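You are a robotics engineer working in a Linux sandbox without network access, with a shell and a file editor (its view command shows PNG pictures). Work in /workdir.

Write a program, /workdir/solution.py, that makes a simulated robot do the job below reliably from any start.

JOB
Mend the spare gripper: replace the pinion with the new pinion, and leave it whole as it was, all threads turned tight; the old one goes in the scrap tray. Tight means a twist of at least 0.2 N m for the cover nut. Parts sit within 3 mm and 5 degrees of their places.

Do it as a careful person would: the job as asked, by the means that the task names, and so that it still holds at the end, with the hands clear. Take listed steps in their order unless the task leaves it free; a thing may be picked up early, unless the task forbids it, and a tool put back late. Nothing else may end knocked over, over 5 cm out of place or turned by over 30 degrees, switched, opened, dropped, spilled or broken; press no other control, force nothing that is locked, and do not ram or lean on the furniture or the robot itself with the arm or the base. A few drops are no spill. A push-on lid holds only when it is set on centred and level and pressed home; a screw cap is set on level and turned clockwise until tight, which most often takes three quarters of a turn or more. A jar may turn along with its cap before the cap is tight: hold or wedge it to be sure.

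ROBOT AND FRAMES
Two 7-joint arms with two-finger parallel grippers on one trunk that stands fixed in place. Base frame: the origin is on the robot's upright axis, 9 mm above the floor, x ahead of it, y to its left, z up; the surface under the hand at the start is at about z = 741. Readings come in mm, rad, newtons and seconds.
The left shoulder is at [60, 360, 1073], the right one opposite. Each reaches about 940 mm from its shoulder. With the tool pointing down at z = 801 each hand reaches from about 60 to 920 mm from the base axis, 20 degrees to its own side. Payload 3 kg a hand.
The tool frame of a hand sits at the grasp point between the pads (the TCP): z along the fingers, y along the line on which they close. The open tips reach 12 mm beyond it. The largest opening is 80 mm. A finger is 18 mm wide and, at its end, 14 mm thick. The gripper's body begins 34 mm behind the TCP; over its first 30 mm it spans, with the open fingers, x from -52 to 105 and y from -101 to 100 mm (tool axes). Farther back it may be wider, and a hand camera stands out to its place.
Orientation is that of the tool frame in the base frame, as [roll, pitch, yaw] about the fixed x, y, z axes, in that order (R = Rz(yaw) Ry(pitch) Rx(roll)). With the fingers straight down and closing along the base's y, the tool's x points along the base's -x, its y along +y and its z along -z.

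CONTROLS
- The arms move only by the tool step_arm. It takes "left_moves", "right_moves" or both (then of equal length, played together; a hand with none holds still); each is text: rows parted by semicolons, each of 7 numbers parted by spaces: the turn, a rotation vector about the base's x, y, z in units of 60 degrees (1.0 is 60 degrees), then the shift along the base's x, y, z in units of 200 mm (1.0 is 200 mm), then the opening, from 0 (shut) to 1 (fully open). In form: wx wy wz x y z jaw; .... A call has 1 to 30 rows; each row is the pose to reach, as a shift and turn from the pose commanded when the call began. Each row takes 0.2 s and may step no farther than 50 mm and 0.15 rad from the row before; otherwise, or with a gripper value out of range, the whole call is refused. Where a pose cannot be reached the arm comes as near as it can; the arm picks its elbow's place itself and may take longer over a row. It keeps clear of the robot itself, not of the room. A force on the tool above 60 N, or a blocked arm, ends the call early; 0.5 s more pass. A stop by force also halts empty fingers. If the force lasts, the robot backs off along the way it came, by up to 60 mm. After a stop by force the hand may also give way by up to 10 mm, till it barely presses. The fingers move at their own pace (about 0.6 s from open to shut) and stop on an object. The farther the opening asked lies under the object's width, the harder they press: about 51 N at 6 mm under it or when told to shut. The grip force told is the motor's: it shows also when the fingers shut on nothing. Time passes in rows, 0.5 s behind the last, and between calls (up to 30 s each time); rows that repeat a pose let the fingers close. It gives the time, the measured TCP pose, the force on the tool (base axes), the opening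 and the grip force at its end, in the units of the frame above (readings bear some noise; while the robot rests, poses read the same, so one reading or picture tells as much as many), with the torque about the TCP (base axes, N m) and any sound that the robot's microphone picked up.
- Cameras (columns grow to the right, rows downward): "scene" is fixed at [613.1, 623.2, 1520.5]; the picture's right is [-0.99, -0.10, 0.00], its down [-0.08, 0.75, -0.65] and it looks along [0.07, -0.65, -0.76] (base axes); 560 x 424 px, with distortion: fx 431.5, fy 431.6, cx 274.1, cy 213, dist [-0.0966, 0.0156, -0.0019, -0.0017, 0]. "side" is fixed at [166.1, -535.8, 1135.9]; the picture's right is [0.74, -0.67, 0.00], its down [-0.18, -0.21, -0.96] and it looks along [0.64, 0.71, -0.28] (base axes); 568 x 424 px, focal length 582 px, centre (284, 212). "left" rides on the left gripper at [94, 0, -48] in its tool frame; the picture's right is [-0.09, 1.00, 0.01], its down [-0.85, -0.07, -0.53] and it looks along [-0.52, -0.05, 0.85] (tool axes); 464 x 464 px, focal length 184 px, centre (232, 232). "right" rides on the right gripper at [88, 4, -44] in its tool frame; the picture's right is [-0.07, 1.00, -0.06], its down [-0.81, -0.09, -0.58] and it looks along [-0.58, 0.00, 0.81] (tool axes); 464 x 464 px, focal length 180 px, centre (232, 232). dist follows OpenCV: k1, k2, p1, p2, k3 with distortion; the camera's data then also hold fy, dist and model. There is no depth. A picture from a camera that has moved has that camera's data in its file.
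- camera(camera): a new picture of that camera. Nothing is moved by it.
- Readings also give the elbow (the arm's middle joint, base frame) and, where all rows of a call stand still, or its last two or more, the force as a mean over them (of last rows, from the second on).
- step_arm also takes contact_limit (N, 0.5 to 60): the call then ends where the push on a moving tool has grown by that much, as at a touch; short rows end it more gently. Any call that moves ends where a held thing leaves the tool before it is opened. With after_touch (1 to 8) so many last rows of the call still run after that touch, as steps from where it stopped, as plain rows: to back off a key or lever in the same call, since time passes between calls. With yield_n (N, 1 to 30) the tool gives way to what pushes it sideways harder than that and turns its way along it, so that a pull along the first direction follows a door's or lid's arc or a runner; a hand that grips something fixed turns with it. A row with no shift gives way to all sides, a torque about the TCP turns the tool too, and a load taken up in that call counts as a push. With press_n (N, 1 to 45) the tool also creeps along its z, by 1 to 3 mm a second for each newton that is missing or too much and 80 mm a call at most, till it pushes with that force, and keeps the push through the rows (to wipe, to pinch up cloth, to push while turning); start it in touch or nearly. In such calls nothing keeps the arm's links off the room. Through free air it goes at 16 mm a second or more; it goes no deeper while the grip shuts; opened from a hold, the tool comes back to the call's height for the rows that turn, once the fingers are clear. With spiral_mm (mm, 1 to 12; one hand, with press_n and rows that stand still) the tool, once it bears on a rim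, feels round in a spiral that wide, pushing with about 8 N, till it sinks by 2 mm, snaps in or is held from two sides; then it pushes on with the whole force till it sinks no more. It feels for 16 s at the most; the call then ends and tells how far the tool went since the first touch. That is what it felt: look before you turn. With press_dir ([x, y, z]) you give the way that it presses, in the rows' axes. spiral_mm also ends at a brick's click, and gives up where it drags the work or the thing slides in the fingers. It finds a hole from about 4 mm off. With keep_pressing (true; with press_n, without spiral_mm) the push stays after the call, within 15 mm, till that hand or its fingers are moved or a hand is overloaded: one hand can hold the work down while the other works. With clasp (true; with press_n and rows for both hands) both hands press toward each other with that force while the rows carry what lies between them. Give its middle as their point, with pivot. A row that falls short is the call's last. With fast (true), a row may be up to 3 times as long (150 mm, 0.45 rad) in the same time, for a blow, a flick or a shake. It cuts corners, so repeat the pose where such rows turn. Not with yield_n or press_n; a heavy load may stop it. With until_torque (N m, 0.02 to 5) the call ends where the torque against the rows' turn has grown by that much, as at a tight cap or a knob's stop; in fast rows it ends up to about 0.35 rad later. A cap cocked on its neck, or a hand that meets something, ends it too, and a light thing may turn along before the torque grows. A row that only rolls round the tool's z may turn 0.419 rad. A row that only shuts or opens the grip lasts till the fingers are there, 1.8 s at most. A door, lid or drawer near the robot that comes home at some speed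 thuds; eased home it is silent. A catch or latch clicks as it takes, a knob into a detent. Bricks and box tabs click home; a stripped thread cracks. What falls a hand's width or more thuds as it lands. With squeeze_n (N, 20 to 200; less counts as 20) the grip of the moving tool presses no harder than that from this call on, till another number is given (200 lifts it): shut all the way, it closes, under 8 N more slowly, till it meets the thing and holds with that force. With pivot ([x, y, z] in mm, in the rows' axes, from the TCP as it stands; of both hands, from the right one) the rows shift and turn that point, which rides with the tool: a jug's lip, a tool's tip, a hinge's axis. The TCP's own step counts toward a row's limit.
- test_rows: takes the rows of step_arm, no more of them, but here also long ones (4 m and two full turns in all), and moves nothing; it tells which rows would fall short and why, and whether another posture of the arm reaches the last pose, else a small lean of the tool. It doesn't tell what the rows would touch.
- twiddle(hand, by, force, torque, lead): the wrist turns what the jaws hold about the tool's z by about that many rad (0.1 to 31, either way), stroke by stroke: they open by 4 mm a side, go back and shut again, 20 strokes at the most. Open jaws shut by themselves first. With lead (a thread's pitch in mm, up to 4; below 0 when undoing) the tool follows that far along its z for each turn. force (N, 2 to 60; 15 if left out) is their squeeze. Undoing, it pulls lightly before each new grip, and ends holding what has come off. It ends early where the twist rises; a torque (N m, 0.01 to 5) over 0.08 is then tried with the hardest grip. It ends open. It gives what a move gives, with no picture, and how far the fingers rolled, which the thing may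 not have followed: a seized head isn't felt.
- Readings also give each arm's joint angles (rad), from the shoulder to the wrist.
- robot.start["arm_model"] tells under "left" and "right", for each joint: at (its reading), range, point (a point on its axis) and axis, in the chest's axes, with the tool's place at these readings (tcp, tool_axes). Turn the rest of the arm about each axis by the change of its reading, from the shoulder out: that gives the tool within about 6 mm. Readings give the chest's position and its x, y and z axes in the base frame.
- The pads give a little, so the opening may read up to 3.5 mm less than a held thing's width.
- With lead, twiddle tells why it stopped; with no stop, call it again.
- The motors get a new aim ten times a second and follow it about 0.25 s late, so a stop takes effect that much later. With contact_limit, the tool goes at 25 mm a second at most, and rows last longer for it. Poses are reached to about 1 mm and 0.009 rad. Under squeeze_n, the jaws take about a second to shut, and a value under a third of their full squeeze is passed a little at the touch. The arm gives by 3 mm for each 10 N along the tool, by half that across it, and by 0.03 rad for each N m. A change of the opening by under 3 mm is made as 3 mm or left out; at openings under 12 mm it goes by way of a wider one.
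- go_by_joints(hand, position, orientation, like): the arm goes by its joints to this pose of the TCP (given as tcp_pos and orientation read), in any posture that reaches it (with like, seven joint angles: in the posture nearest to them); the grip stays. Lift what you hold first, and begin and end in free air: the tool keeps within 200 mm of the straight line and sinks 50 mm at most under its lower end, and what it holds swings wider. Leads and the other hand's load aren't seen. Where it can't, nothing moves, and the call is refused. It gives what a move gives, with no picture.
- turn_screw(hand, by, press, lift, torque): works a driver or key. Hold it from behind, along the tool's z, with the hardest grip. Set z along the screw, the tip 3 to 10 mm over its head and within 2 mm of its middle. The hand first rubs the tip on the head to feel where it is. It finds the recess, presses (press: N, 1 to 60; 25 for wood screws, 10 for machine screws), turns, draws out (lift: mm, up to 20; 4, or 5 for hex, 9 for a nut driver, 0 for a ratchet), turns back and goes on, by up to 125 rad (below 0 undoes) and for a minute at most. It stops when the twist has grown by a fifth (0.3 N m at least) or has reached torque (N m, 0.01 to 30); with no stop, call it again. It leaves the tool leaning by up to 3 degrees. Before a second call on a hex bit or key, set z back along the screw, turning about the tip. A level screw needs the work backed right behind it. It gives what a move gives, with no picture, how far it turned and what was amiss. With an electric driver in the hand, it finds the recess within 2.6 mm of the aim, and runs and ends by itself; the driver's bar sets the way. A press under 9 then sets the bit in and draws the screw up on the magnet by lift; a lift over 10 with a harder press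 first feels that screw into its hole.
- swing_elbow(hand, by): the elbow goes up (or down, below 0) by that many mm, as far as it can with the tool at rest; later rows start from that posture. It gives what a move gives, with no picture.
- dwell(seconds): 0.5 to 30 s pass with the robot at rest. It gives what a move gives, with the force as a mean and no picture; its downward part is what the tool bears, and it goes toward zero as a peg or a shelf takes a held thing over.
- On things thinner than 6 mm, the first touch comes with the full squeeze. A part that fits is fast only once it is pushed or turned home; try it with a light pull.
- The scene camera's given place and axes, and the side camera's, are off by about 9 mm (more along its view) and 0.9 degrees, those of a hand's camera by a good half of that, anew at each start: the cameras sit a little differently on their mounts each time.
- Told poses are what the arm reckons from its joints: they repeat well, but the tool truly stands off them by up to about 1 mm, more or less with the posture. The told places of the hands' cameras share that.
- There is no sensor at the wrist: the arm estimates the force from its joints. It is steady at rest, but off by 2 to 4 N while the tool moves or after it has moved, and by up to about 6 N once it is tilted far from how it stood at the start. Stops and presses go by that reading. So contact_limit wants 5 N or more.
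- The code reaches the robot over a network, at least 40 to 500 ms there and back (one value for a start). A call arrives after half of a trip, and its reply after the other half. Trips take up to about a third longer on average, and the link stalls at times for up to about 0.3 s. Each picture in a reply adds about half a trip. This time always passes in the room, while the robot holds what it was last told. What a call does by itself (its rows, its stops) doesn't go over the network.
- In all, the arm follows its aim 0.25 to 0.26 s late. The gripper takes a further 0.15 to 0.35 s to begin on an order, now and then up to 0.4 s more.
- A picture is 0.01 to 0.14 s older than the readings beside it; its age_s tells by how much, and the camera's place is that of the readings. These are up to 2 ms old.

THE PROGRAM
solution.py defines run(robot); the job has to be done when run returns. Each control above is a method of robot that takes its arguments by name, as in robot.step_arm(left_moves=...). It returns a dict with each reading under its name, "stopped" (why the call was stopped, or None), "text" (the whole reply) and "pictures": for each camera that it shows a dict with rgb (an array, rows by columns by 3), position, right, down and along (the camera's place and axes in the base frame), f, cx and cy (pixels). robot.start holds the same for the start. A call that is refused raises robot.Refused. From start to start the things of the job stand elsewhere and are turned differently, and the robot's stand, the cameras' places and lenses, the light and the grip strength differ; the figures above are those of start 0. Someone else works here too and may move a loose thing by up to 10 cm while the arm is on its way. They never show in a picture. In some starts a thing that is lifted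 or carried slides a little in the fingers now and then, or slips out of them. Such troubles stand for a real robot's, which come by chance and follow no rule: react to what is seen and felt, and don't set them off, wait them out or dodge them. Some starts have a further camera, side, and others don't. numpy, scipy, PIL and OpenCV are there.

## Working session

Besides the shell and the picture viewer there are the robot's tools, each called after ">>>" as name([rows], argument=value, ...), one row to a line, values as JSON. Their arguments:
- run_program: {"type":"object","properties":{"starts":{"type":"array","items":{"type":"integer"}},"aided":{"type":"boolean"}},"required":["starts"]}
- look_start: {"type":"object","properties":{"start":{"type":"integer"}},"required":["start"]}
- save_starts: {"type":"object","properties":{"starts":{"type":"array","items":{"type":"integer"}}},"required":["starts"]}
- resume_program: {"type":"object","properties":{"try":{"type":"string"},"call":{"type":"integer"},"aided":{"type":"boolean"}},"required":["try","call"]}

Start 0 reads:
t: 0.0
left_tcp_pos: [543.8, 242.9, 1082.1]
left_orientation: [3.142, 0.0, 3.138]
left_force: [0.0, 0.0, 0.0]
left_torque: [0.0, 0.0, 0.0]
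left_width: 80.1
left_finger_force: 0.1
left_joint angles: [0.122, -0.157, 0.11, 2.22, 0.019, 1.079, 0.218]
left_elbow: [89.9, 347.0, 1397.9]
right_tcp_pos: [633.5, -135.8, 1024.3]
right_orientation: [3.141, 0.0, 3.14]
right_force: [0.0, 0.0, -0.2]
right_torque: [0.0, 0.0, 0.0]
right_width: 80.1
right_finger_force: 0.1
right_joint angles: [0.304, 0.246, 0.075, 1.869, -0.021, 1.028, 0.389]
right_elbow: [208.1, -307.0, 1359.0]
chest position: [-0.1, 0.1, 1072.9]
chest axes: [[1.0, -0.0005, 0.0], [0.0005, 1.0, 0.0], [0.0, 0.0, 1.0]]
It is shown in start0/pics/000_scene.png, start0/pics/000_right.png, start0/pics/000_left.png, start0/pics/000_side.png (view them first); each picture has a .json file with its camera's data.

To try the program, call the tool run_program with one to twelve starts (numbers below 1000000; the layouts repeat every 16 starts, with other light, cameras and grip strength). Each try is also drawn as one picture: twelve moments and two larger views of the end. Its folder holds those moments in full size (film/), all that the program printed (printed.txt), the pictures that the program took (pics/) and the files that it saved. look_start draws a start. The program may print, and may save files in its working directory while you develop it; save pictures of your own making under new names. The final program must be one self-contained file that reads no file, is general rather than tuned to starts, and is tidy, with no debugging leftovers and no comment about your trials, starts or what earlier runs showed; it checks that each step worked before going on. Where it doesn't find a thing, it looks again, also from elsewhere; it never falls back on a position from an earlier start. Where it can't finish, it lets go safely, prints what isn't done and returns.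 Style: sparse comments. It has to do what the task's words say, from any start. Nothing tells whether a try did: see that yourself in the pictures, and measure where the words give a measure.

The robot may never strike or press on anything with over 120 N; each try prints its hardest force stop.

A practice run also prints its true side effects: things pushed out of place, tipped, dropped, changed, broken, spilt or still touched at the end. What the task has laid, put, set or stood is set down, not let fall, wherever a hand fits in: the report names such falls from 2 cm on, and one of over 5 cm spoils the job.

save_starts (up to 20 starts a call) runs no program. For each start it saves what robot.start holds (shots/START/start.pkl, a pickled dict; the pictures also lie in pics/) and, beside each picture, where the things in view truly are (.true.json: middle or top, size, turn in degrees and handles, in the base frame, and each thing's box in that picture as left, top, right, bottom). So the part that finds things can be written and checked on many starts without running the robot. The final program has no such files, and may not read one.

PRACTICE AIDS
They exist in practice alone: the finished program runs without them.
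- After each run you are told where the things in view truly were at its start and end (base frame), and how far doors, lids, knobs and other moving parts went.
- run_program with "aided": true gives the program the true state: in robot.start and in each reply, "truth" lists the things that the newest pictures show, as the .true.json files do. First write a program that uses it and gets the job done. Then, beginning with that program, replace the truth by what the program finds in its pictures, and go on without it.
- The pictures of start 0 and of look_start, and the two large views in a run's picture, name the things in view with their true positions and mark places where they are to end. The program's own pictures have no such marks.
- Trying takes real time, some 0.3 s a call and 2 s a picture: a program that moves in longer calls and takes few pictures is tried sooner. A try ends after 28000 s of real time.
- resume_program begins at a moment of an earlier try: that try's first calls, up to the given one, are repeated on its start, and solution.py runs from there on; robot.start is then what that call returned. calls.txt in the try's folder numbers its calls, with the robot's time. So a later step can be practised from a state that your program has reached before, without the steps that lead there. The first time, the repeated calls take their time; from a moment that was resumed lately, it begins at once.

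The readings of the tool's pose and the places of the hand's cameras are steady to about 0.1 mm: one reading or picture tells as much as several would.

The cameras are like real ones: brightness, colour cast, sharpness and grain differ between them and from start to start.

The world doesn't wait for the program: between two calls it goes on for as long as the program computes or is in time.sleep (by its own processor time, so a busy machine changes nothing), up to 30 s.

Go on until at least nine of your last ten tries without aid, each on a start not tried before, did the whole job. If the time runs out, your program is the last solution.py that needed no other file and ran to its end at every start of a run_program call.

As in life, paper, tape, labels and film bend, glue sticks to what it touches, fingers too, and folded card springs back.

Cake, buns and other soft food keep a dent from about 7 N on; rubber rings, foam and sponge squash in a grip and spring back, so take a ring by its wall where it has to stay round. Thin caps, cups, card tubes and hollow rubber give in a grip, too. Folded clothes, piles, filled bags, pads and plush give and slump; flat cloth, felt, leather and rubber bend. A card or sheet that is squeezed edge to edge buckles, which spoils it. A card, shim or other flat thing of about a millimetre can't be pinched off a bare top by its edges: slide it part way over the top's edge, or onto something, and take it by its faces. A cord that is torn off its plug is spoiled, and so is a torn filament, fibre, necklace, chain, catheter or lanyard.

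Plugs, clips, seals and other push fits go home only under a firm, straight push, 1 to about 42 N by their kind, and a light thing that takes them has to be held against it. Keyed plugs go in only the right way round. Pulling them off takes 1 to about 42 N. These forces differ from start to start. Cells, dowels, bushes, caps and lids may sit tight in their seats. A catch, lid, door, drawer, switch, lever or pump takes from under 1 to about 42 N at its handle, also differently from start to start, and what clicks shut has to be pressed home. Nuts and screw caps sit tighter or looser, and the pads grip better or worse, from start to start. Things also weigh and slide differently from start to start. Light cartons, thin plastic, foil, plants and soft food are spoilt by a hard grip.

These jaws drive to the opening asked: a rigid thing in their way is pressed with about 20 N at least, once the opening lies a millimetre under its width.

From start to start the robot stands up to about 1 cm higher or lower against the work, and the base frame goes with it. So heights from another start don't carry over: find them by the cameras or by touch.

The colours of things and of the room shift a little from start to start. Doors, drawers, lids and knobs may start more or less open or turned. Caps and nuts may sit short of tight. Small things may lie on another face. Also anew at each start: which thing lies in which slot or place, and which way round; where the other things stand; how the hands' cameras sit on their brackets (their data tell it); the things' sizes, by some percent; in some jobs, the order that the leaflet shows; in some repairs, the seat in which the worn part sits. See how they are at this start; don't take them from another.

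```bash
cd /workdir; ls -laR . | head -50; cat start0/pics/*.json; nproc; free -g; python3 -V
```

```text
.:
total 16
drwxr-xr-x  4 agent agent 4096 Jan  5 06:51 .
drwxr-xr-x 22 root  root  4096 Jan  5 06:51 ..
drwxr-xr-x  2 agent agent 4096 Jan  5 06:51 pics
drwxr-xr-x  3 agent agent 4096 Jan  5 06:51 start0

./pics:
total 8
drwxr-xr-x 2 agent agent 4096 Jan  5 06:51 .
drwxr-xr-x 4 agent agent 4096 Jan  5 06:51 ..

./start0:
total 12
drwxr-xr-x 3 agent agent 4096 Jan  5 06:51 .
drwxr-xr-x 4 agent agent 4096 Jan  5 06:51 ..
drwxr-xr-x 2 agent agent 4096 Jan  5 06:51 pics

./start0/pics:
total 1144
drwxr-xr-x 2 agent agent   4096 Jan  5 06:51 .
drwxr-xr-x 3 agent agent   4096 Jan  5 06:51 ..
-rw-r--r-- 1 agent agent    198 Jan  1  1970 000_left.json
-rw-r--r-- 1 agent agent 252704 Jan  1  1970 000_left.png
-rw-r--r-- 1 agent agent    194 Jan  1  1970 000_right.json
-rw-r--r-- 1 agent agent 250830 Jan  1  1970 000_right.png
-rw-r--r-- 1 agent agent    275 Jan  1  1970 000_scene.json
-rw-r--r-- 1 agent agent 332861 Jan  1  1970 000_scene.png
-rw-r--r-- 1 agent agent    197 Jan  1  1970 000_side.json
-rw-r--r-- 1 agent agent 299615 Jan  1  1970 000_side.png
{"position": [449.5, 243.1, 1129.2], "right": [0.0907, 0.9958, -0.0064], "down": [0.8472, -0.0738, 0.5261], "along": [0.5236, -0.0531, -0.8504], "f": 183.9, "cx": 232.0, "cy": 232.0, "age_s": 0.024}{"position": [545.5, -131.9, 1068.9], "right": [0.0769, 0.9954, 0.0575], "down": [0.8094, -0.096, 0.5794], "along": [0.5822, 0.002, -0.813], "f": 180.2, "cx": 232.0, "cy": 232.0, "age_s": 0.037}{"position": [613.1, 623.2, 1520.5], "right": [-0.9948, -0.1018, 0.0], "down": [-0.0771, 0.7539, -0.6524], "along": [0.0664, -0.649, -0.7579], "f": 431.5, "cx": 274.1, "cy": 213.0, "fy": 431.6, "dist": [-0.0966, 0.0156, -0.0019, -0.0017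, 0], "model": "radial", "age_s": 0.03}{"position": [166.1, -535.8, 1135.9], "right": [0.7439, -0.6683, 0.0], "down": [-0.1847, -0.2056, -0.9611], "along": [0.6423, 0.7149, -0.2763], "f": 582.5, "cx": 284.0, "cy": 212.0, "age_s": 0.014}2
               total        used        free      shared  buff/cache   available
Mem:               3           0           3           0           0           3
Swap:              0           0           0
Python 3.13.15
```

View /workdir/start0/pics/000_scene.png

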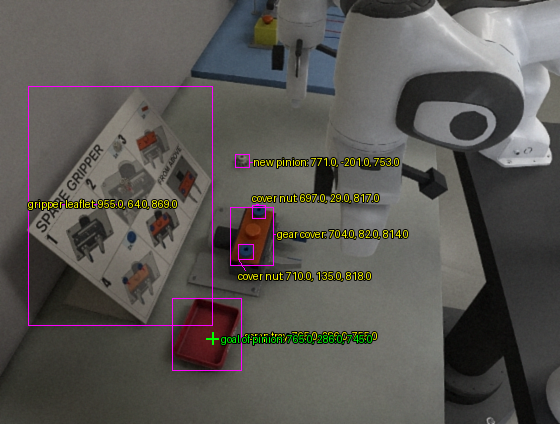

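View /workdir/start0/pics/000_right.png

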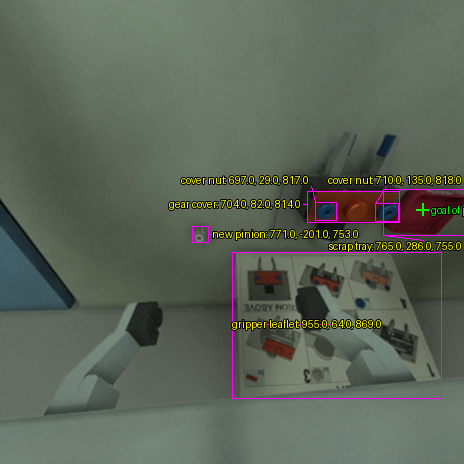

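View /workdir/start0/pics/000_left.png

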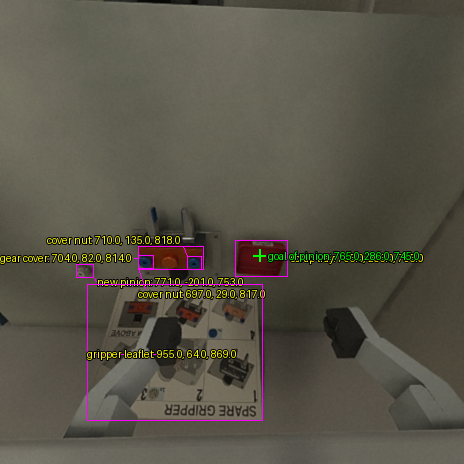

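View /workdir/start0/pics/000_side.png

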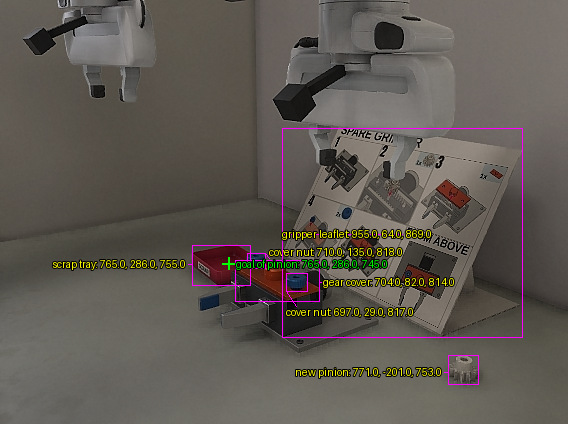

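>>> save_starts(starts=[0,1,2,3,4,5,6,7,8,9,10,11,12,13,14,15])

```text
shots/0: start.pkl, pics/000_scene.true.json, pics/000_right.true.json, pics/000_left.true.json, pics/000_side.true.json
shots/1: start.pkl, pics/000_scene.true.json, pics/000_right.true.json, pics/000_left.true.json, pics/000_side.true.json
shots/2: start.pkl, pics/000_scene.true.json, pics/000_right.true.json, pics/000_left.true.json, pics/000_side.true.json
shots/3: start.pkl, pics/000_scene.true.json, pics/000_right.true.json, pics/000_left.true.json, pics/000_side.true.json
shots/4: start.pkl, pics/000_scene.true.json, pics/000_right.true.json, pics/000_left.true.json, pics/000_side.true.json
shots/5: start.pkl, pics/000_scene.true.json, pics/000_right.true.json, pics/000_left.true.json, pics/000_side.true.json
shots/6: start.pkl, pics/000_scene.true.json, pics/000_right.true.json, pics/000_left.true.json, pics/000_side.true.json
shots/7: start.pkl, pics/000_scene.true.json, pics/000_right.true.json, pics/000_left.true.json, pics/000_side.true.json
shots/8: start.pkl, pics/000_scene.true.json, pics/000_right.true.json, pics/000_left.true.json, pics/000_side.true.json
shots/9: start.pkl, pics/000_scene.true.json, pics/000_right.true.json, pics/000_left.true.json, pics/000_side.true.json
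shots/10: start.pkl, pics/000_scene.true.json, pics/000_right.true.json, pics/000_left.true.json, pics/000_side.true.json
shots/11: start.pkl, pics/000_scene.true.json, pics/000_right.true.json, pics/000_left.true.json, pics/000_side.true.json
shots/12: start.pkl, pics/000_scene.true.json, pics/000_right.true.json, pics/000_left.true.json, pics/000_side.true.json
shots/13: start.pkl, pics/000_scene.true.json, pics/000_right.true.json, pics/000_left.true.json, pics/000_side.true.json
shots/14: start.pkl, pics/000_scene.true.json, pics/000_right.true.json, pics/000_left.true.json, pics/000_side.true.json
shots/15: start.pkl, pics/000_scene.true.json, pics/000_right.true.json, pics/000_left.true.json, pics/000_side.true.json
```

```bash
cd /workdir; ls -R shots/0; cat shots/0/pics/000_scene.true.json; echo; python3 -c "
import pickle
d=pickle.load(open('shots/0/start.pkl','rb'))
for k,v in d.items():
    if k=='pictures':
        for c,p in v.items(): print(c,{a:(b if a!='rgb' else b.shape) for a,b in p.items()})
    else: print(k,':',v)
"
for i in $(seq 0 15); do python3 -c "
import json,glob
seen={}
for f in glob.glob('shots/$i/pics/*.true.json'):
    d=json.load(open(f))
    for t in (d if isinstance(d,list) else d['things']): seen[(t['name'],str(t.get('middle',t.get('top'))))]=t
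print($i)
for k,t in sorted(seen.items()): print('   ',{a:b for a,b in t.items() if a!='box'})
"; done
```

```text
shots/0:
pics
start.pkl

shots/0/pics:
000_left.json
000_left.png
000_left.true.json
000_right.json
000_right.png
000_right.true.json
000_scene.json
000_scene.png
000_scene.true.json
000_side.json
000_side.png
000_side.true.json
{"time_s": 0.0, "things": [{"name": "new pinion", "centre": [771.0, -201.0, 753.0], "size": [36.0, 36.0, 24.0], "yaw": 56.0, "tilt": 0, "foot_top_z": [741.0, 765.0], "box": [235, 154, 249, 167]}, {"name": "gear cover", "centre": [704.0, 82.0, 814.0], "size": [140.0, 58.0, 23.0], "yaw": -97.0, "tilt": 0, "foot_top_z": [803.0, 825.0], "box": [230, 207, 273, 265]}, {"name": "cover nut", "centre": [710.0, 135.0, 818.0], "size": [29.0, 29.0, 17.0], "yaw": 62.0, "tilt": 0, "foot_top_z": [809.0, 827.0], "box": [238, 244, 253, 259]}, {"name": "cover nut", "centre": [697.0, 29.0, 817.0], "size": [29.0, 29.0, 17.0], "yaw": -97.0, "tilt": 0, "foot_top_z": [809.0, 826.0], "box": [252, 205, 265, 218]}, {"name": "scrap tray inside", "top": [765.0, 286.0, 745.0], "size": [108.0, 84.0], "yaw": -100.0}, {"name": "scrap tray", "centre": [765.0, 286.0, 755.0], "size": [120.0, 95.0, 28.0], "yaw": -100.0, "tilt": 0, "foot_top_z": [741.0, 769.0], "box": [172, 298, 241, 370]}, {"name": "gripper leaflet", "centre": [955.0, 64.0, 869.0], "size": [405.0, 186.0, 256.0], "yaw": -98.0, "tilt": 0, "foot_top_z": [741.0, 997.0], "box": [28, 86, 212, 325]}]}
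stopped : None
text : t: 0.0
left_tcp_pos: [543.8, 242.9, 1082.1]
left_orientation: [3.142, 0.0, 3.138]
left_force: [0.0, 0.0, 0.0]
left_torque: [0.0, 0.0, 0.0]
left_width: 80.1
left_finger_force: 0.1
left_joint angles: [0.122, -0.157, 0.11, 2.22, 0.019, 1.079, 0.218]
left_elbow: [89.9, 347.0, 1397.9]
right_tcp_pos: [633.5, -135.8, 1024.3]
right_orientation: [3.141, 0.0, 3.14]
right_force: [0.0, 0.0, -0.2]
right_torque: [0.0, 0.0, 0.0]
right_width: 80.1
right_finger_force: 0.1
right_joint angles: [0.304, 0.246, 0.075, 1.869, -0.021, 1.028, 0.389]
right_elbow: [208.1, -307.0, 1359.0]
chest position: [-0.1, 0.1, 1072.9]
chest axes: [[1.0, -0.0005, 0.0], [0.0005, 1.0, 0.0], [0.0, 0.0, 1.0]]
t : 0.0
left_tcp_pos : [543.8, 242.9, 1082.1]
left_orientation : [3.142, 0.0, 3.138]
left_force : [0.0, 0.0, 0.0]
left_torque : [0.0, 0.0, 0.0]
left_width : 80.1
left_finger_force : 0.1
left_joint angles : [0.122, -0.157, 0.11, 2.22, 0.019, 1.079, 0.218]
left_elbow : [89.9, 347.0, 1397.9]
right_tcp_pos : [633.5, -135.8, 1024.3]
right_orientation : [3.141, 0.0, 3.14]
right_force : [0.0, 0.0, -0.2]
right_torque : [0.0, 0.0, 0.0]
right_width : 80.1
right_finger_force : 0.1
right_joint angles : [0.304, 0.246, 0.075, 1.869, -0.021, 1.028, 0.389]
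right_elbow : [208.1, -307.0, 1359.0]
chest position : [-0.1, 0.1, 1072.9]
chest axes : [[1.0, -0.0005, 0.0], [0.0005, 1.0, 0.0], [0.0, 0.0, 1.0]]
scene {'position': array([ 613.1,  623.2, 1520.5]), 'right': array([-0.9948, -0.1018,  0.    ]), 'down': array([-0.0771,  0.7539, -0.6524]), 'along': array([ 0.0664, -0.649 , -0.7579]), 'f': 431.5, 'cx': 274.1, 'cy': 213.0, 'fy': 431.6, 'dist': array([-0.0966,  0.0156, -0.0019, -0.0017,  0.    ]), 'model': 'radial', 'age_s': 0.03, 'rgb': (424, 560, 3)}
right {'position': array([ 545.5, -131.9, 1068.9]), 'right': array([0.0769, 0.9954, 0.0575]), 'down': array([ 0.8094, -0.096 ,  0.5794]), 'along': array([ 0.5822,  0.002 , -0.813 ]), 'f': 180.2, 'cx': 232.0, 'cy': 232.0, 'age_s': 0.037, 'rgb': (464, 464, 3)}
left {'position': array([ 449.5,  243.1, 1129.2]), 'right': array([ 0.0907,  0.9958, -0.0064]), 'down': array([ 0.8472, -0.0738,  0.5261]), 'along': array([ 0.5236, -0.0531, -0.8504]), 'f': 183.9, 'cx': 232.0, 'cy': 232.0, 'age_s': 0.024, 'rgb': (464, 464, 3)}
side {'position': array([ 166.1, -535.8, 1135.9]), 'right': array([ 0.7439, -0.6683,  0.    ]), 'down': array([-0.1847, -0.2056, -0.9611]), 'along': array([ 0.6423,  0.7149, -0.2763]), 'f': 582.5, 'cx': 284.0, 'cy': 212.0, 'age_s': 0.014, 'rgb': (424, 568, 3)}
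arm_model : {'left': {'at': [0.12305, -0.15708, 0.10943, 2.21988, 0.0192, 1.07861, 0.21886], 'range': [[-2.86234, 2.86234], [-1.72788, 1.72788], [-2.86234, 2.86234], [0.10472, 3.03687], [-2.86234, 2.86234], [-0.57596, 3.12414], [-3.64774, 2.07694]], 'point': [[60.0, 360.0, 0.0], [60.0, 360.0, 0.0], [10.9, 366.1, 312.1], [90.2, 347.2, 324.9], [457.9, 262.6, 215.9], [457.9, 262.6, 215.9], [543.7, 243.3, 108.9]], 'axis': [[0.0, 0.0, -1.0], [0.1227, 0.9924, 0.0], [0.1553, -0.0192, -0.9877], [0.2289, 0.9733, 0.0171], [-0.8594, 0.1938, 0.4732], [0.2201, 0.9755, 0.0001], [0.0006, -0.0003, 1.0]], 'slides': [False, False, False, False, False, False, False], 'tcp': [543.6, 243.3, 8.9], 'tool_axes': [[-1.0, 0.0031, 0.0006], [0.0031, 1.0, 0.0003], [-0.0006, 0.0003, -1.0]]}, 'right': {'at': [0.30421, 0.24609, 0.07435, 1.86942, -0.02182, 1.02748, 0.38851], 'range': [[-2.86234, 2.86234], [-1.72788, 1.72788], [-2.86234, 2.86234], [0.10472, 3.03687], [-2.86234, 2.86234], [-0.57596, 3.12414], [-3.64774, 2.07694]], 'point': [[60.0, -360.0, 0.0], [60.0, -360.0, 0.0], [133.4, -336.9, 306.5], [207.7, -307.2, 286.4], [552.2, -168.6, 158.4], [552.2, -168.6, 158.4], [633.6, -135.4, 51.3]], 'axis': [[0.0, 0.0, 1.0], [-0.2995, 0.9541, 0.0], [0.2324, 0.0729, 0.9699], [-0.3675, 0.9298, 0.0181], [0.7923, 0.3232, -0.5174], [-0.378, 0.9258, -0.0005], [-0.0003, -0.0007, -1.0]], 'slides': [False, False, False, False, False, False, False], 'tcp': [633.6, -135.4, -48.7], 'tool_axes': [[-1.0, 0.0009, 0.0003], [0.0009, 1.0, -0.0007], [-0.0003, -0.0007, -1.0]]}}
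0
    {'name': 'cover nut', 'centre': [697.0, 29.0, 817.0], 'size': [29.0, 29.0, 17.0], 'yaw': -97.0, 'tilt': 0, 'foot_top_z': [809.0, 826.0]}
    {'name': 'gear cover', 'centre': [704.0, 82.0, 814.0], 'size': [140.0, 58.0, 23.0], 'yaw': -97.0, 'tilt': 0, 'foot_top_z': [803.0, 825.0]}
    {'name': 'gripper leaflet', 'centre': [955.0, 64.0, 869.0], 'size': [405.0, 186.0, 256.0], 'yaw': -98.0, 'tilt': 0, 'foot_top_z': [741.0, 997.0]}
    {'name': 'new pinion', 'centre': [771.0, -201.0, 753.0], 'size': [36.0, 36.0, 24.0], 'yaw': 56.0, 'tilt': 0, 'foot_top_z': [741.0, 765.0]}
    {'name': 'scrap tray', 'centre': [765.0, 286.0, 755.0], 'size': [120.0, 95.0, 28.0], 'yaw': -100.0, 'tilt': 0, 'foot_top_z': [741.0, 769.0]}
    {'name': 'scrap tray inside', 'top': [765.0, 286.0, 745.0], 'size': [108.0, 84.0], 'yaw': -100.0}
1
    {'name': 'cover nut', 'centre': [640.0, -205.0, 817.0], 'size': [27.0, 27.0, 16.0], 'yaw': -96.0, 'tilt': 0, 'foot_top_z': [809.0, 825.0]}
    {'name': 'gear cover', 'centre': [645.0, -155.0, 814.0], 'size': [131.0, 54.0, 21.0], 'yaw': -96.0, 'tilt': 0, 'foot_top_z': [804.0, 825.0]}
    {'name': 'new pinion', 'centre': [379.0, -340.0, 757.0], 'size': [33.0, 33.0, 22.0], 'yaw': 132.0, 'tilt': 0, 'foot_top_z': [746.0, 768.0]}
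    {'name': 'scrap tray inside', 'top': [732.0, 120.0, 750.0], 'size': [105.0, 88.0], 'yaw': -97.0}
2
    {'name': 'cover nut', 'centre': [645.0, -79.0, 821.0], 'size': [26.0, 26.0, 16.0], 'yaw': -78.0, 'tilt': 0, 'foot_top_z': [813.0, 829.0]}
    {'name': 'gear cover', 'centre': [641.0, -31.0, 817.0], 'size': [126.0, 52.0, 20.0], 'yaw': -85.0, 'tilt': 0, 'foot_top_z': [807.0, 827.0]}
    {'name': 'gripper leaflet', 'centre': [885.0, 45.0, 889.0], 'size': [434.0, 199.0, 274.0], 'yaw': -86.0, 'tilt': 0, 'foot_top_z': [751.0, 1026.0]}
    {'name': 'new pinion', 'centre': [612.0, -257.0, 762.0], 'size': [32.0, 32.0, 21.0], 'yaw': 148.0, 'tilt': 0, 'foot_top_z': [752.0, 773.0]}
    {'name': 'scrap tray', 'centre': [623.0, 232.0, 765.0], 'size': [112.0, 93.0, 26.0], 'yaw': -105.0, 'tilt': 0, 'foot_top_z': [751.0, 778.0]}
    {'name': 'scrap tray inside', 'top': [623.0, 232.0, 755.0], 'size': [101.0, 82.0], 'yaw': -105.0}
3
    {'name': 'cover nut', 'centre': [696.0, -139.0, 831.0], 'size': [30.0, 30.0, 18.0], 'yaw': -90.0, 'tilt': 0, 'foot_top_z': [822.0, 840.0]}
    {'name': 'gear cover', 'centre': [697.0, -84.0, 828.0], 'size': [144.0, 59.0, 23.0], 'yaw': -90.0, 'tilt': 0, 'foot_top_z': [816.0, 839.0]}
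    {'name': 'new pinion', 'centre': [842.0, -313.0, 765.0], 'size': [37.0, 37.0, 24.0], 'yaw': 180.0, 'tilt': 0, 'foot_top_z': [753.0, 777.0]}
    {'name': 'scrap tray', 'centre': [680.0, 144.0, 766.0], 'size': [116.0, 97.0, 27.0], 'yaw': -54.0, 'tilt': 0, 'foot_top_z': [753.0, 780.0]}
    {'name': 'scrap tray inside', 'top': [680.0, 144.0, 757.0], 'size': [105.0, 85.0], 'yaw': -54.0}
4
    {'name': 'cover nut', 'centre': [658.0, -33.0, 825.0], 'size': [28.0, 28.0, 17.0], 'yaw': -141.0, 'tilt': 0, 'foot_top_z': [816.0, 833.0]}
    {'name': 'gear cover', 'centre': [657.0, 19.0, 819.0], 'size': [136.0, 56.0, 22.0], 'yaw': -88.0, 'tilt': 0, 'foot_top_z': [808.0, 830.0]}
    {'name': 'gripper leaflet', 'centre': [887.0, 143.0, 888.0], 'size': [443.0, 203.0, 280.0], 'yaw': -76.0, 'tilt': 0, 'foot_top_z': [749.0, 1028.0]}
    {'name': 'new pinion', 'centre': [742.0, -132.0, 760.0], 'size': [35.0, 35.0, 23.0], 'yaw': -56.0, 'tilt': 0, 'foot_top_z': [749.0, 772.0]}
    {'name': 'scrap tray', 'centre': [572.0, 173.0, 762.0], 'size': [118.0, 96.0, 27.0], 'yaw': -73.0, 'tilt': 0, 'foot_top_z': [749.0, 776.0]}
    {'name': 'scrap tray inside', 'top': [572.0, 173.0, 753.0], 'size': [106.0, 84.0], 'yaw': -73.0}
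5
    {'name': 'cover nut', 'centre': [681.0, -130.0, 818.0], 'size': [26.0, 26.0, 16.0], 'yaw': -83.0, 'tilt': 0, 'foot_top_z': [810.0, 826.0]}
    {'name': 'gear cover', 'centre': [687.0, -81.0, 814.0], 'size': [127.0, 52.0, 21.0], 'yaw': -97.0, 'tilt': 0, 'foot_top_z': [804.0, 824.0]}
    {'name': 'new pinion', 'centre': [723.0, -248.0, 759.0], 'size': [32.0, 32.0, 22.0], 'yaw': 107.0, 'tilt': 0, 'foot_top_z': [748.0, 770.0]}
    {'name': 'scrap tray', 'centre': [617.0, 168.0, 761.0], 'size': [115.0, 98.0, 26.0], 'yaw': -82.0, 'tilt': 0, 'foot_top_z': [748.0, 774.0]}
    {'name': 'scrap tray inside', 'top': [617.0, 168.0, 752.0], 'size': [104.0, 86.0], 'yaw': -82.0}
6
    {'name': 'cover nut', 'centre': [668.0, -89.0, 829.0], 'size': [29.0, 29.0, 17.0], 'yaw': 119.0, 'tilt': 0, 'foot_top_z': [821.0, 838.0]}
    {'name': 'gear cover', 'centre': [672.0, -35.0, 824.0], 'size': [140.0, 58.0, 23.0], 'yaw': -94.0, 'tilt': 0, 'foot_top_z': [813.0, 835.0]}
    {'name': 'gripper leaflet', 'centre': [942.0, -88.0, 882.0], 'size': [414.0, 190.0, 261.0], 'yaw': -95.0, 'tilt': 0, 'foot_top_z': [751.0, 1013.0]}
    {'name': 'new pinion', 'centre': [775.0, -233.0, 763.0], 'size': [36.0, 36.0, 24.0], 'yaw': 4.0, 'tilt': 0, 'foot_top_z': [751.0, 775.0]}
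    {'name': 'scrap tray', 'centre': [748.0, 178.0, 765.0], 'size': [113.0, 95.0, 27.0], 'yaw': -107.0, 'tilt': 0, 'foot_top_z': [751.0, 778.0]}
    {'name': 'scrap tray inside', 'top': [748.0, 178.0, 755.0], 'size': [102.0, 83.0], 'yaw': -107.0}
7
    {'name': 'cover nut', 'centre': [722.0, -132.0, 815.0], 'size': [27.0, 27.0, 17.0], 'yaw': -77.0, 'tilt': 0, 'foot_top_z': [806.0, 823.0]}
    {'name': 'gear cover', 'centre': [728.0, -81.0, 810.0], 'size': [133.0, 55.0, 22.0], 'yaw': -96.0, 'tilt': 0, 'foot_top_z': [800.0, 821.0]}
    {'name': 'new pinion', 'centre': [531.0, -232.0, 753.0], 'size': [34.0, 34.0, 23.0], 'yaw': -109.0, 'tilt': 0, 'foot_top_z': [741.0, 764.0]}
    {'name': 'scrap tray', 'centre': [757.0, 117.0, 754.0], 'size': [119.0, 96.0, 26.0], 'yaw': -84.0, 'tilt': 0, 'foot_top_z': [741.0, 767.0]}
    {'name': 'scrap tray inside', 'top': [757.0, 117.0, 745.0], 'size': [107.0, 84.0], 'yaw': -84.0}
8
    {'name': 'cover nut', 'centre': [702.0, -76.0, 821.0], 'size': [28.0, 28.0, 17.0], 'yaw': -84.0, 'tilt': 0, 'foot_top_z': [812.0, 829.0]}
    {'name': 'gear cover', 'centre': [697.0, -25.0, 817.0], 'size': [135.0, 55.0, 22.0], 'yaw': -84.0, 'tilt': 0, 'foot_top_z': [806.0, 828.0]}
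    {'name': 'gripper leaflet', 'centre': [918.0, -134.0, 886.0], 'size': [440.0, 202.0, 278.0], 'yaw': -96.0, 'tilt': 0, 'foot_top_z': [747.0, 1025.0]}
    {'name': 'new pinion', 'centre': [609.0, -225.0, 759.0], 'size': [34.0, 34.0, 23.0], 'yaw': 150.0, 'tilt': 0, 'foot_top_z': [747.0, 770.0]}
    {'name': 'scrap tray', 'centre': [613.0, 269.0, 761.0], 'size': [113.0, 94.0, 27.0], 'yaw': -65.0, 'tilt': 0, 'foot_top_z': [747.0, 775.0]}
    {'name': 'scrap tray inside', 'top': [613.0, 269.0, 751.0], 'size': [101.0, 83.0], 'yaw': -65.0}
9
    {'name': 'cover nut', 'centre': [807.0, 59.0, 833.0], 'size': [29.0, 29.0, 18.0], 'yaw': -83.0, 'tilt': 0, 'foot_top_z': [824.0, 842.0]}
    {'name': 'gear cover', 'centre': [801.0, 112.0, 830.0], 'size': [141.0, 58.0, 23.0], 'yaw': -83.0, 'tilt': 0, 'foot_top_z': [818.0, 841.0]}
    {'name': 'new pinion', 'centre': [657.0, -96.0, 768.0], 'size': [36.0, 36.0, 24.0], 'yaw': 23.0, 'tilt': 0, 'foot_top_z': [756.0, 780.0]}
    {'name': 'scrap tray inside', 'top': [825.0, 404.0, 760.0], 'size': [106.0, 82.0], 'yaw': -128.0}
10
    {'name': 'cover nut', 'centre': [751.0, -149.0, 832.0], 'size': [29.0, 29.0, 18.0], 'yaw': -92.0, 'tilt': 0, 'foot_top_z': [823.0, 840.0]}
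    {'name': 'gear cover', 'centre': [753.0, -95.0, 828.0], 'size': [141.0, 58.0, 23.0], 'yaw': -92.0, 'tilt': 0, 'foot_top_z': [817.0, 840.0]}
    {'name': 'new pinion', 'centre': [754.0, -375.0, 767.0], 'size': [36.0, 36.0, 24.0], 'yaw': 178.0, 'tilt': 0, 'foot_top_z': [755.0, 779.0]}
    {'name': 'scrap tray', 'centre': [859.0, 134.0, 769.0], 'size': [111.0, 92.0, 27.0], 'yaw': -69.0, 'tilt': 0, 'foot_top_z': [755.0, 782.0]}
    {'name': 'scrap tray inside', 'top': [859.0, 134.0, 759.0], 'size': [100.0, 81.0], 'yaw': -69.0}
11
    {'name': 'cover nut', 'centre': [636.0, -36.0, 832.0], 'size': [28.0, 28.0, 17.0], 'yaw': -91.0, 'tilt': 0, 'foot_top_z': [824.0, 841.0]}
    {'name': 'gear cover', 'centre': [637.0, 15.0, 829.0], 'size': [134.0, 55.0, 22.0], 'yaw': -91.0, 'tilt': 0, 'foot_top_z': [818.0, 840.0]}
    {'name': 'gripper leaflet', 'centre': [870.0, 80.0, 899.0], 'size': [440.0, 202.0, 278.0], 'yaw': -89.0, 'tilt': 0, 'foot_top_z': [760.0, 1037.0]}
    {'name': 'new pinion', 'centre': [583.0, -98.0, 771.0], 'size': [34.0, 34.0, 23.0], 'yaw': 105.0, 'tilt': 0, 'foot_top_z': [760.0, 782.0]}
    {'name': 'scrap tray', 'centre': [659.0, 293.0, 773.0], 'size': [111.0, 99.0, 27.0], 'yaw': -113.0, 'tilt': 0, 'foot_top_z': [760.0, 787.0]}
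    {'name': 'scrap tray inside', 'top': [659.0, 293.0, 764.0], 'size': [100.0, 87.0], 'yaw': -113.0}
12
    {'name': 'cover nut', 'centre': [717.0, -45.0, 818.0], 'size': [26.0, 26.0, 16.0], 'yaw': 45.0, 'tilt': 0, 'foot_top_z': [810.0, 826.0]}
    {'name': 'gear cover', 'centre': [713.0, 4.0, 813.0], 'size': [127.0, 52.0, 21.0], 'yaw': -85.0, 'tilt': 0, 'foot_top_z': [803.0, 824.0]}
    {'name': 'new pinion', 'centre': [597.0, -56.0, 758.0], 'size': [32.0, 32.0, 22.0], 'yaw': 46.0, 'tilt': 0, 'foot_top_z': [747.0, 769.0]}
    {'name': 'scrap tray', 'centre': [684.0, 219.0, 761.0], 'size': [114.0, 97.0, 28.0], 'yaw': -64.0, 'tilt': 0, 'foot_top_z': [747.0, 775.0]}
    {'name': 'scrap tray inside', 'top': [684.0, 219.0, 751.0], 'size': [103.0, 85.0], 'yaw': -64.0}
13
    {'name': 'cover nut', 'centre': [687.0, -129.0, 818.0], 'size': [29.0, 29.0, 18.0], 'yaw': -93.0, 'tilt': 0, 'foot_top_z': [809.0, 827.0]}
    {'name': 'gear cover', 'centre': [689.0, -75.0, 815.0], 'size': [141.0, 58.0, 23.0], 'yaw': -93.0, 'tilt': 0, 'foot_top_z': [803.0, 826.0]}
    {'name': 'new pinion', 'centre': [684.0, -205.0, 754.0], 'size': [36.0, 36.0, 24.0], 'yaw': -107.0, 'tilt': 0, 'foot_top_z': [742.0, 766.0]}
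    {'name': 'scrap tray', 'centre': [578.0, 240.0, 755.0], 'size': [111.0, 96.0, 27.0], 'yaw': -104.0, 'tilt': 0, 'foot_top_z': [742.0, 769.0]}
    {'name': 'scrap tray inside', 'top': [578.0, 240.0, 746.0], 'size': [100.0, 84.0], 'yaw': -104.0}
14
    {'name': 'cover nut', 'centre': [698.0, -53.0, 831.0], 'size': [28.0, 28.0, 17.0], 'yaw': 90.0, 'tilt': 0, 'foot_top_z': [823.0, 840.0]}
    {'name': 'gear cover', 'centre': [696.0, -2.0, 828.0], 'size': [135.0, 56.0, 22.0], 'yaw': -87.0, 'tilt': 0, 'foot_top_z': [817.0, 838.0]}
    {'name': 'new pinion', 'centre': [592.0, -223.0, 769.0], 'size': [34.0, 34.0, 23.0], 'yaw': 101.0, 'tilt': 0, 'foot_top_z': [757.0, 780.0]}
    {'name': 'scrap tray', 'centre': [590.0, 253.0, 770.0], 'size': [112.0, 95.0, 26.0], 'yaw': -49.0, 'tilt': 0, 'foot_top_z': [757.0, 784.0]}
    {'name': 'scrap tray inside', 'top': [590.0, 253.0, 761.0], 'size': [101.0, 84.0], 'yaw': -49.0}
15
    {'name': 'cover nut', 'centre': [673.0, -168.0, 823.0], 'size': [28.0, 28.0, 17.0], 'yaw': -96.0, 'tilt': 0, 'foot_top_z': [815.0, 832.0]}
    {'name': 'gear cover', 'centre': [678.0, -116.0, 820.0], 'size': [137.0, 56.0, 22.0], 'yaw': -96.0, 'tilt': 0, 'foot_top_z': [809.0, 831.0]}
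    {'name': 'gripper leaflet', 'centre': [906.0, -204.0, 891.0], 'size': [450.0, 206.0, 284.0], 'yaw': -109.0, 'tilt': 0, 'foot_top_z': [749.0, 1034.0]}
    {'name': 'new pinion', 'centre': [630.0, -306.0, 761.0], 'size': [35.0, 35.0, 23.0], 'yaw': 123.0, 'tilt': 0, 'foot_top_z': [749.0, 772.0]}
    {'name': 'scrap tray', 'centre': [556.0, 129.0, 763.0], 'size': [117.0, 97.0, 28.0], 'yaw': -67.0, 'tilt': 0, 'foot_top_z': [749.0, 777.0]}
    {'name': 'scrap tray inside', 'top': [556.0, 129.0, 753.0], 'size': [105.0, 85.0], 'yaw': -67.0}
```

```bash
cd /workdir; mkdir -p dev; cat > dev/tru.py <<'E'
import json,glob,pickle
def truth(i):
    seen={}
    for f in glob.glob(f'/workdir/shots/{i}/pics/*.true.json'):
        for t in json.load(open(f))['things']: seen[(t['name'],str(t.get('centre',t.get('top'))))]=t
    return [t for k,t in sorted(seen.items())]
def start(i): return pickle.load(open(f'/workdir/shots/{i}/start.pkl','rb'))
E
cd dev; python3 -c "
from tru import *
for i in range(16):
    s=start(i)
    print(i,s['left_tcp_pos'],s['right_tcp_pos'],list(s['pictures']))
    for t in truth(i):
        if 'nut' in t['name'] or 'cover' in t['name']: print('    ',t['name'],t['centre'],t['size'],t['yaw'],t['foot_top_z'])
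    print('    ',set(t['name'] for t in truth(i))-{'cover nut','gear cover','new pinion','scrap tray','scrap tray inside'})
from PIL import Image
import numpy as np
for cam in ['scene','side']:
  for k in range(2):
    ims=[Image.fromarray(start(i)['pictures'][cam]['rgb']).resize((500,380)) for i in range(8*k,8*k+8)]
    M=Image.new('RGB',(2000,760))
    for j,im in enumerate(ims): M.paste(im,((j%4)*500,(j//4)*380))
    M.save(f'm_{cam}{k}.png')
im=Image.fromarray(start(0)['pictures']['side']['rgb']).crop((170,110,540,400)).resize((1480,1160),Image.LANCZOS); im.save('a.png')
"
```

```text
0 [543.8, 242.9, 1082.1] [633.5, -135.8, 1024.3] ['scene', 'right', 'left', 'side']
     cover nut [697.0, 29.0, 817.0] [29.0, 29.0, 17.0] -97.0 [809.0, 826.0]
     cover nut [710.0, 135.0, 818.0] [29.0, 29.0, 17.0] 62.0 [809.0, 827.0]
     gear cover [704.0, 82.0, 814.0] [140.0, 58.0, 23.0] -97.0 [803.0, 825.0]
     {'gripper leaflet'}
1 [406.1, 60.6, 1089.2] [418.3, -298.0, 1116.0] ['scene', 'right', 'left', 'side']
     cover nut [640.0, -205.0, 817.0] [27.0, 27.0, 16.0] -96.0 [809.0, 825.0]
     cover nut [650.0, -105.0, 818.0] [27.0, 27.0, 16.0] -179.0 [810.0, 826.0]
     gear cover [645.0, -155.0, 814.0] [131.0, 54.0, 21.0] -96.0 [804.0, 825.0]
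     set()
2 [640.5, 194.6, 1020.5] [454.0, -252.9, 1045.6] ['scene', 'right', 'left', 'side']
     cover nut [637.0, 17.0, 821.0] [26.0, 26.0, 16.0] -116.0 [813.0, 829.0]
     cover nut [645.0, -79.0, 821.0] [26.0, 26.0, 16.0] -78.0 [813.0, 829.0]
     gear cover [641.0, -31.0, 817.0] [126.0, 52.0, 20.0] -85.0 [807.0, 827.0]
     {'gripper leaflet'}
3 [526.4, 192.0, 1037.2] [435.3, -273.9, 1060.6] ['scene', 'right', 'left', 'side']
     cover nut [696.0, -139.0, 831.0] [30.0, 30.0, 18.0] -90.0 [822.0, 840.0]
     cover nut [697.0, -29.0, 833.0] [30.0, 30.0, 18.0] 106.0 [824.0, 842.0]
     gear cover [697.0, -84.0, 828.0] [144.0, 59.0, 23.0] -90.0 [816.0, 839.0]
     set()
4 [614.8, 218.7, 1086.5] [507.0, -234.6, 1073.2] ['scene', 'right', 'left', 'side']
     cover nut [655.0, 71.0, 823.0] [28.0, 28.0, 17.0] -88.0 [814.0, 831.0]
     cover nut [658.0, -33.0, 825.0] [28.0, 28.0, 17.0] -141.0 [816.0, 833.0]
     gear cover [657.0, 19.0, 819.0] [136.0, 56.0, 22.0] -88.0 [808.0, 830.0]
     {'gripper leaflet'}
5 [634.8, 195.7, 1071.6] [553.4, -359.6, 1106.6] ['scene', 'right', 'left', 'side']
     cover nut [681.0, -130.0, 818.0] [26.0, 26.0, 16.0] -83.0 [810.0, 826.0]
     cover nut [692.0, -33.0, 818.0] [26.0, 26.0, 16.0] -179.0 [810.0, 826.0]
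     gear cover [687.0, -81.0, 814.0] [127.0, 52.0, 21.0] -97.0 [804.0, 824.0]
     set()
6 [536.0, 217.1, 1052.6] [624.6, -272.6, 1101.3] ['scene', 'right', 'left', 'side']
     cover nut [668.0, -89.0, 829.0] [29.0, 29.0, 17.0] 119.0 [821.0, 838.0]
     cover nut [676.0, 18.0, 829.0] [29.0, 29.0, 17.0] -60.0 [820.0, 837.0]
     gear cover [672.0, -35.0, 824.0] [140.0, 58.0, 23.0] -94.0 [813.0, 835.0]
     {'gripper leaflet'}
7 [529.2, 137.2, 1035.4] [483.0, -233.2, 1020.5] ['scene', 'right', 'left', 'side']
     cover nut [722.0, -132.0, 815.0] [27.0, 27.0, 17.0] -77.0 [806.0, 823.0]
     cover nut [733.0, -31.0, 814.0] [27.0, 27.0, 17.0] -96.0 [805.0, 822.0]
     gear cover [728.0, -81.0, 810.0] [133.0, 55.0, 22.0] -96.0 [800.0, 821.0]
     set()
8 [606.2, 313.3, 1051.4] [606.1, -203.7, 1108.5] ['scene', 'right', 'left', 'side']
     cover nut [692.0, 26.0, 821.0] [28.0, 28.0, 17.0] -84.0 [812.0, 829.0]
     cover nut [702.0, -76.0, 821.0] [28.0, 28.0, 17.0] -84.0 [812.0, 829.0]
     gear cover [697.0, -25.0, 817.0] [135.0, 55.0, 22.0] -84.0 [806.0, 828.0]
     {'gripper leaflet'}
9 [488.4, 318.3, 1082.8] [657.3, -161.9, 1028.8] ['scene', 'right', 'left', 'side']
     cover nut [795.0, 166.0, 833.0] [29.0, 29.0, 18.0] -83.0 [824.0, 842.0]
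     cover nut [807.0, 59.0, 833.0] [29.0, 29.0, 18.0] -83.0 [824.0, 842.0]
     gear cover [801.0, 112.0, 830.0] [141.0, 58.0, 23.0] -83.0 [818.0, 841.0]
     set()
10 [604.7, 147.5, 1082.9] [515.6, -299.2, 1125.0] ['scene', 'right', 'left', 'side']
     cover nut [751.0, -149.0, 832.0] [29.0, 29.0, 18.0] -92.0 [823.0, 840.0]
     cover nut [754.0, -41.0, 832.0] [29.0, 29.0, 18.0] -92.0 [823.0, 840.0]
     gear cover [753.0, -95.0, 828.0] [141.0, 58.0, 23.0] -92.0 [817.0, 840.0]
     set()
11 [608.8, 236.7, 1033.9] [575.4, -186.2, 1096.0] ['scene', 'right', 'left', 'side']
     cover nut [636.0, -36.0, 832.0] [28.0, 28.0, 17.0] -91.0 [824.0, 841.0]
     cover nut [637.0, 66.0, 832.0] [28.0, 28.0, 17.0] -91.0 [824.0, 841.0]
     gear cover [637.0, 15.0, 829.0] [134.0, 55.0, 22.0] -91.0 [818.0, 840.0]
     {'gripper leaflet'}
12 [595.7, 356.0, 1102.5] [580.4, -279.8, 1102.3] ['scene', 'right', 'left', 'side']
     cover nut [709.0, 52.0, 818.0] [26.0, 26.0, 16.0] -65.0 [810.0, 826.0]
     cover nut [717.0, -45.0, 818.0] [26.0, 26.0, 16.0] 45.0 [810.0, 826.0]
     gear cover [713.0, 4.0, 813.0] [127.0, 52.0, 21.0] -85.0 [803.0, 824.0]
     set()
13 [636.9, 175.7, 1080.2] [550.3, -276.2, 1027.2] ['scene', 'right', 'left', 'side']
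     cover nut [687.0, -129.0, 818.0] [29.0, 29.0, 18.0] -93.0 [809.0, 827.0]
     cover nut [692.0, -21.0, 820.0] [29.0, 29.0, 18.0] 108.0 [811.0, 829.0]
     gear cover [689.0, -75.0, 815.0] [141.0, 58.0, 23.0] -93.0 [803.0, 826.0]
     set()
14 [557.1, 282.0, 1102.0] [647.0, -252.4, 1047.3] ['scene', 'right', 'left', 'side']
     cover nut [693.0, 50.0, 832.0] [28.0, 28.0, 17.0] -38.0 [824.0, 841.0]
     cover nut [698.0, -53.0, 831.0] [28.0, 28.0, 17.0] 90.0 [823.0, 840.0]
     gear cover [696.0, -2.0, 828.0] [135.0, 56.0, 22.0] -87.0 [817.0, 838.0]
     set()
15 [651.4, 228.0, 1090.0] [559.3, -324.7, 1048.7] ['scene', 'right', 'left', 'side']
     cover nut [673.0, -168.0, 823.0] [28.0, 28.0, 17.0] -96.0 [815.0, 832.0]
     cover nut [683.0, -64.0, 824.0] [28.0, 28.0, 17.0] 142.0 [815.0, 833.0]
     gear cover [678.0, -116.0, 820.0] [137.0, 56.0, 22.0] -96.0 [809.0, 831.0]
     {'gripper leaflet'}
```

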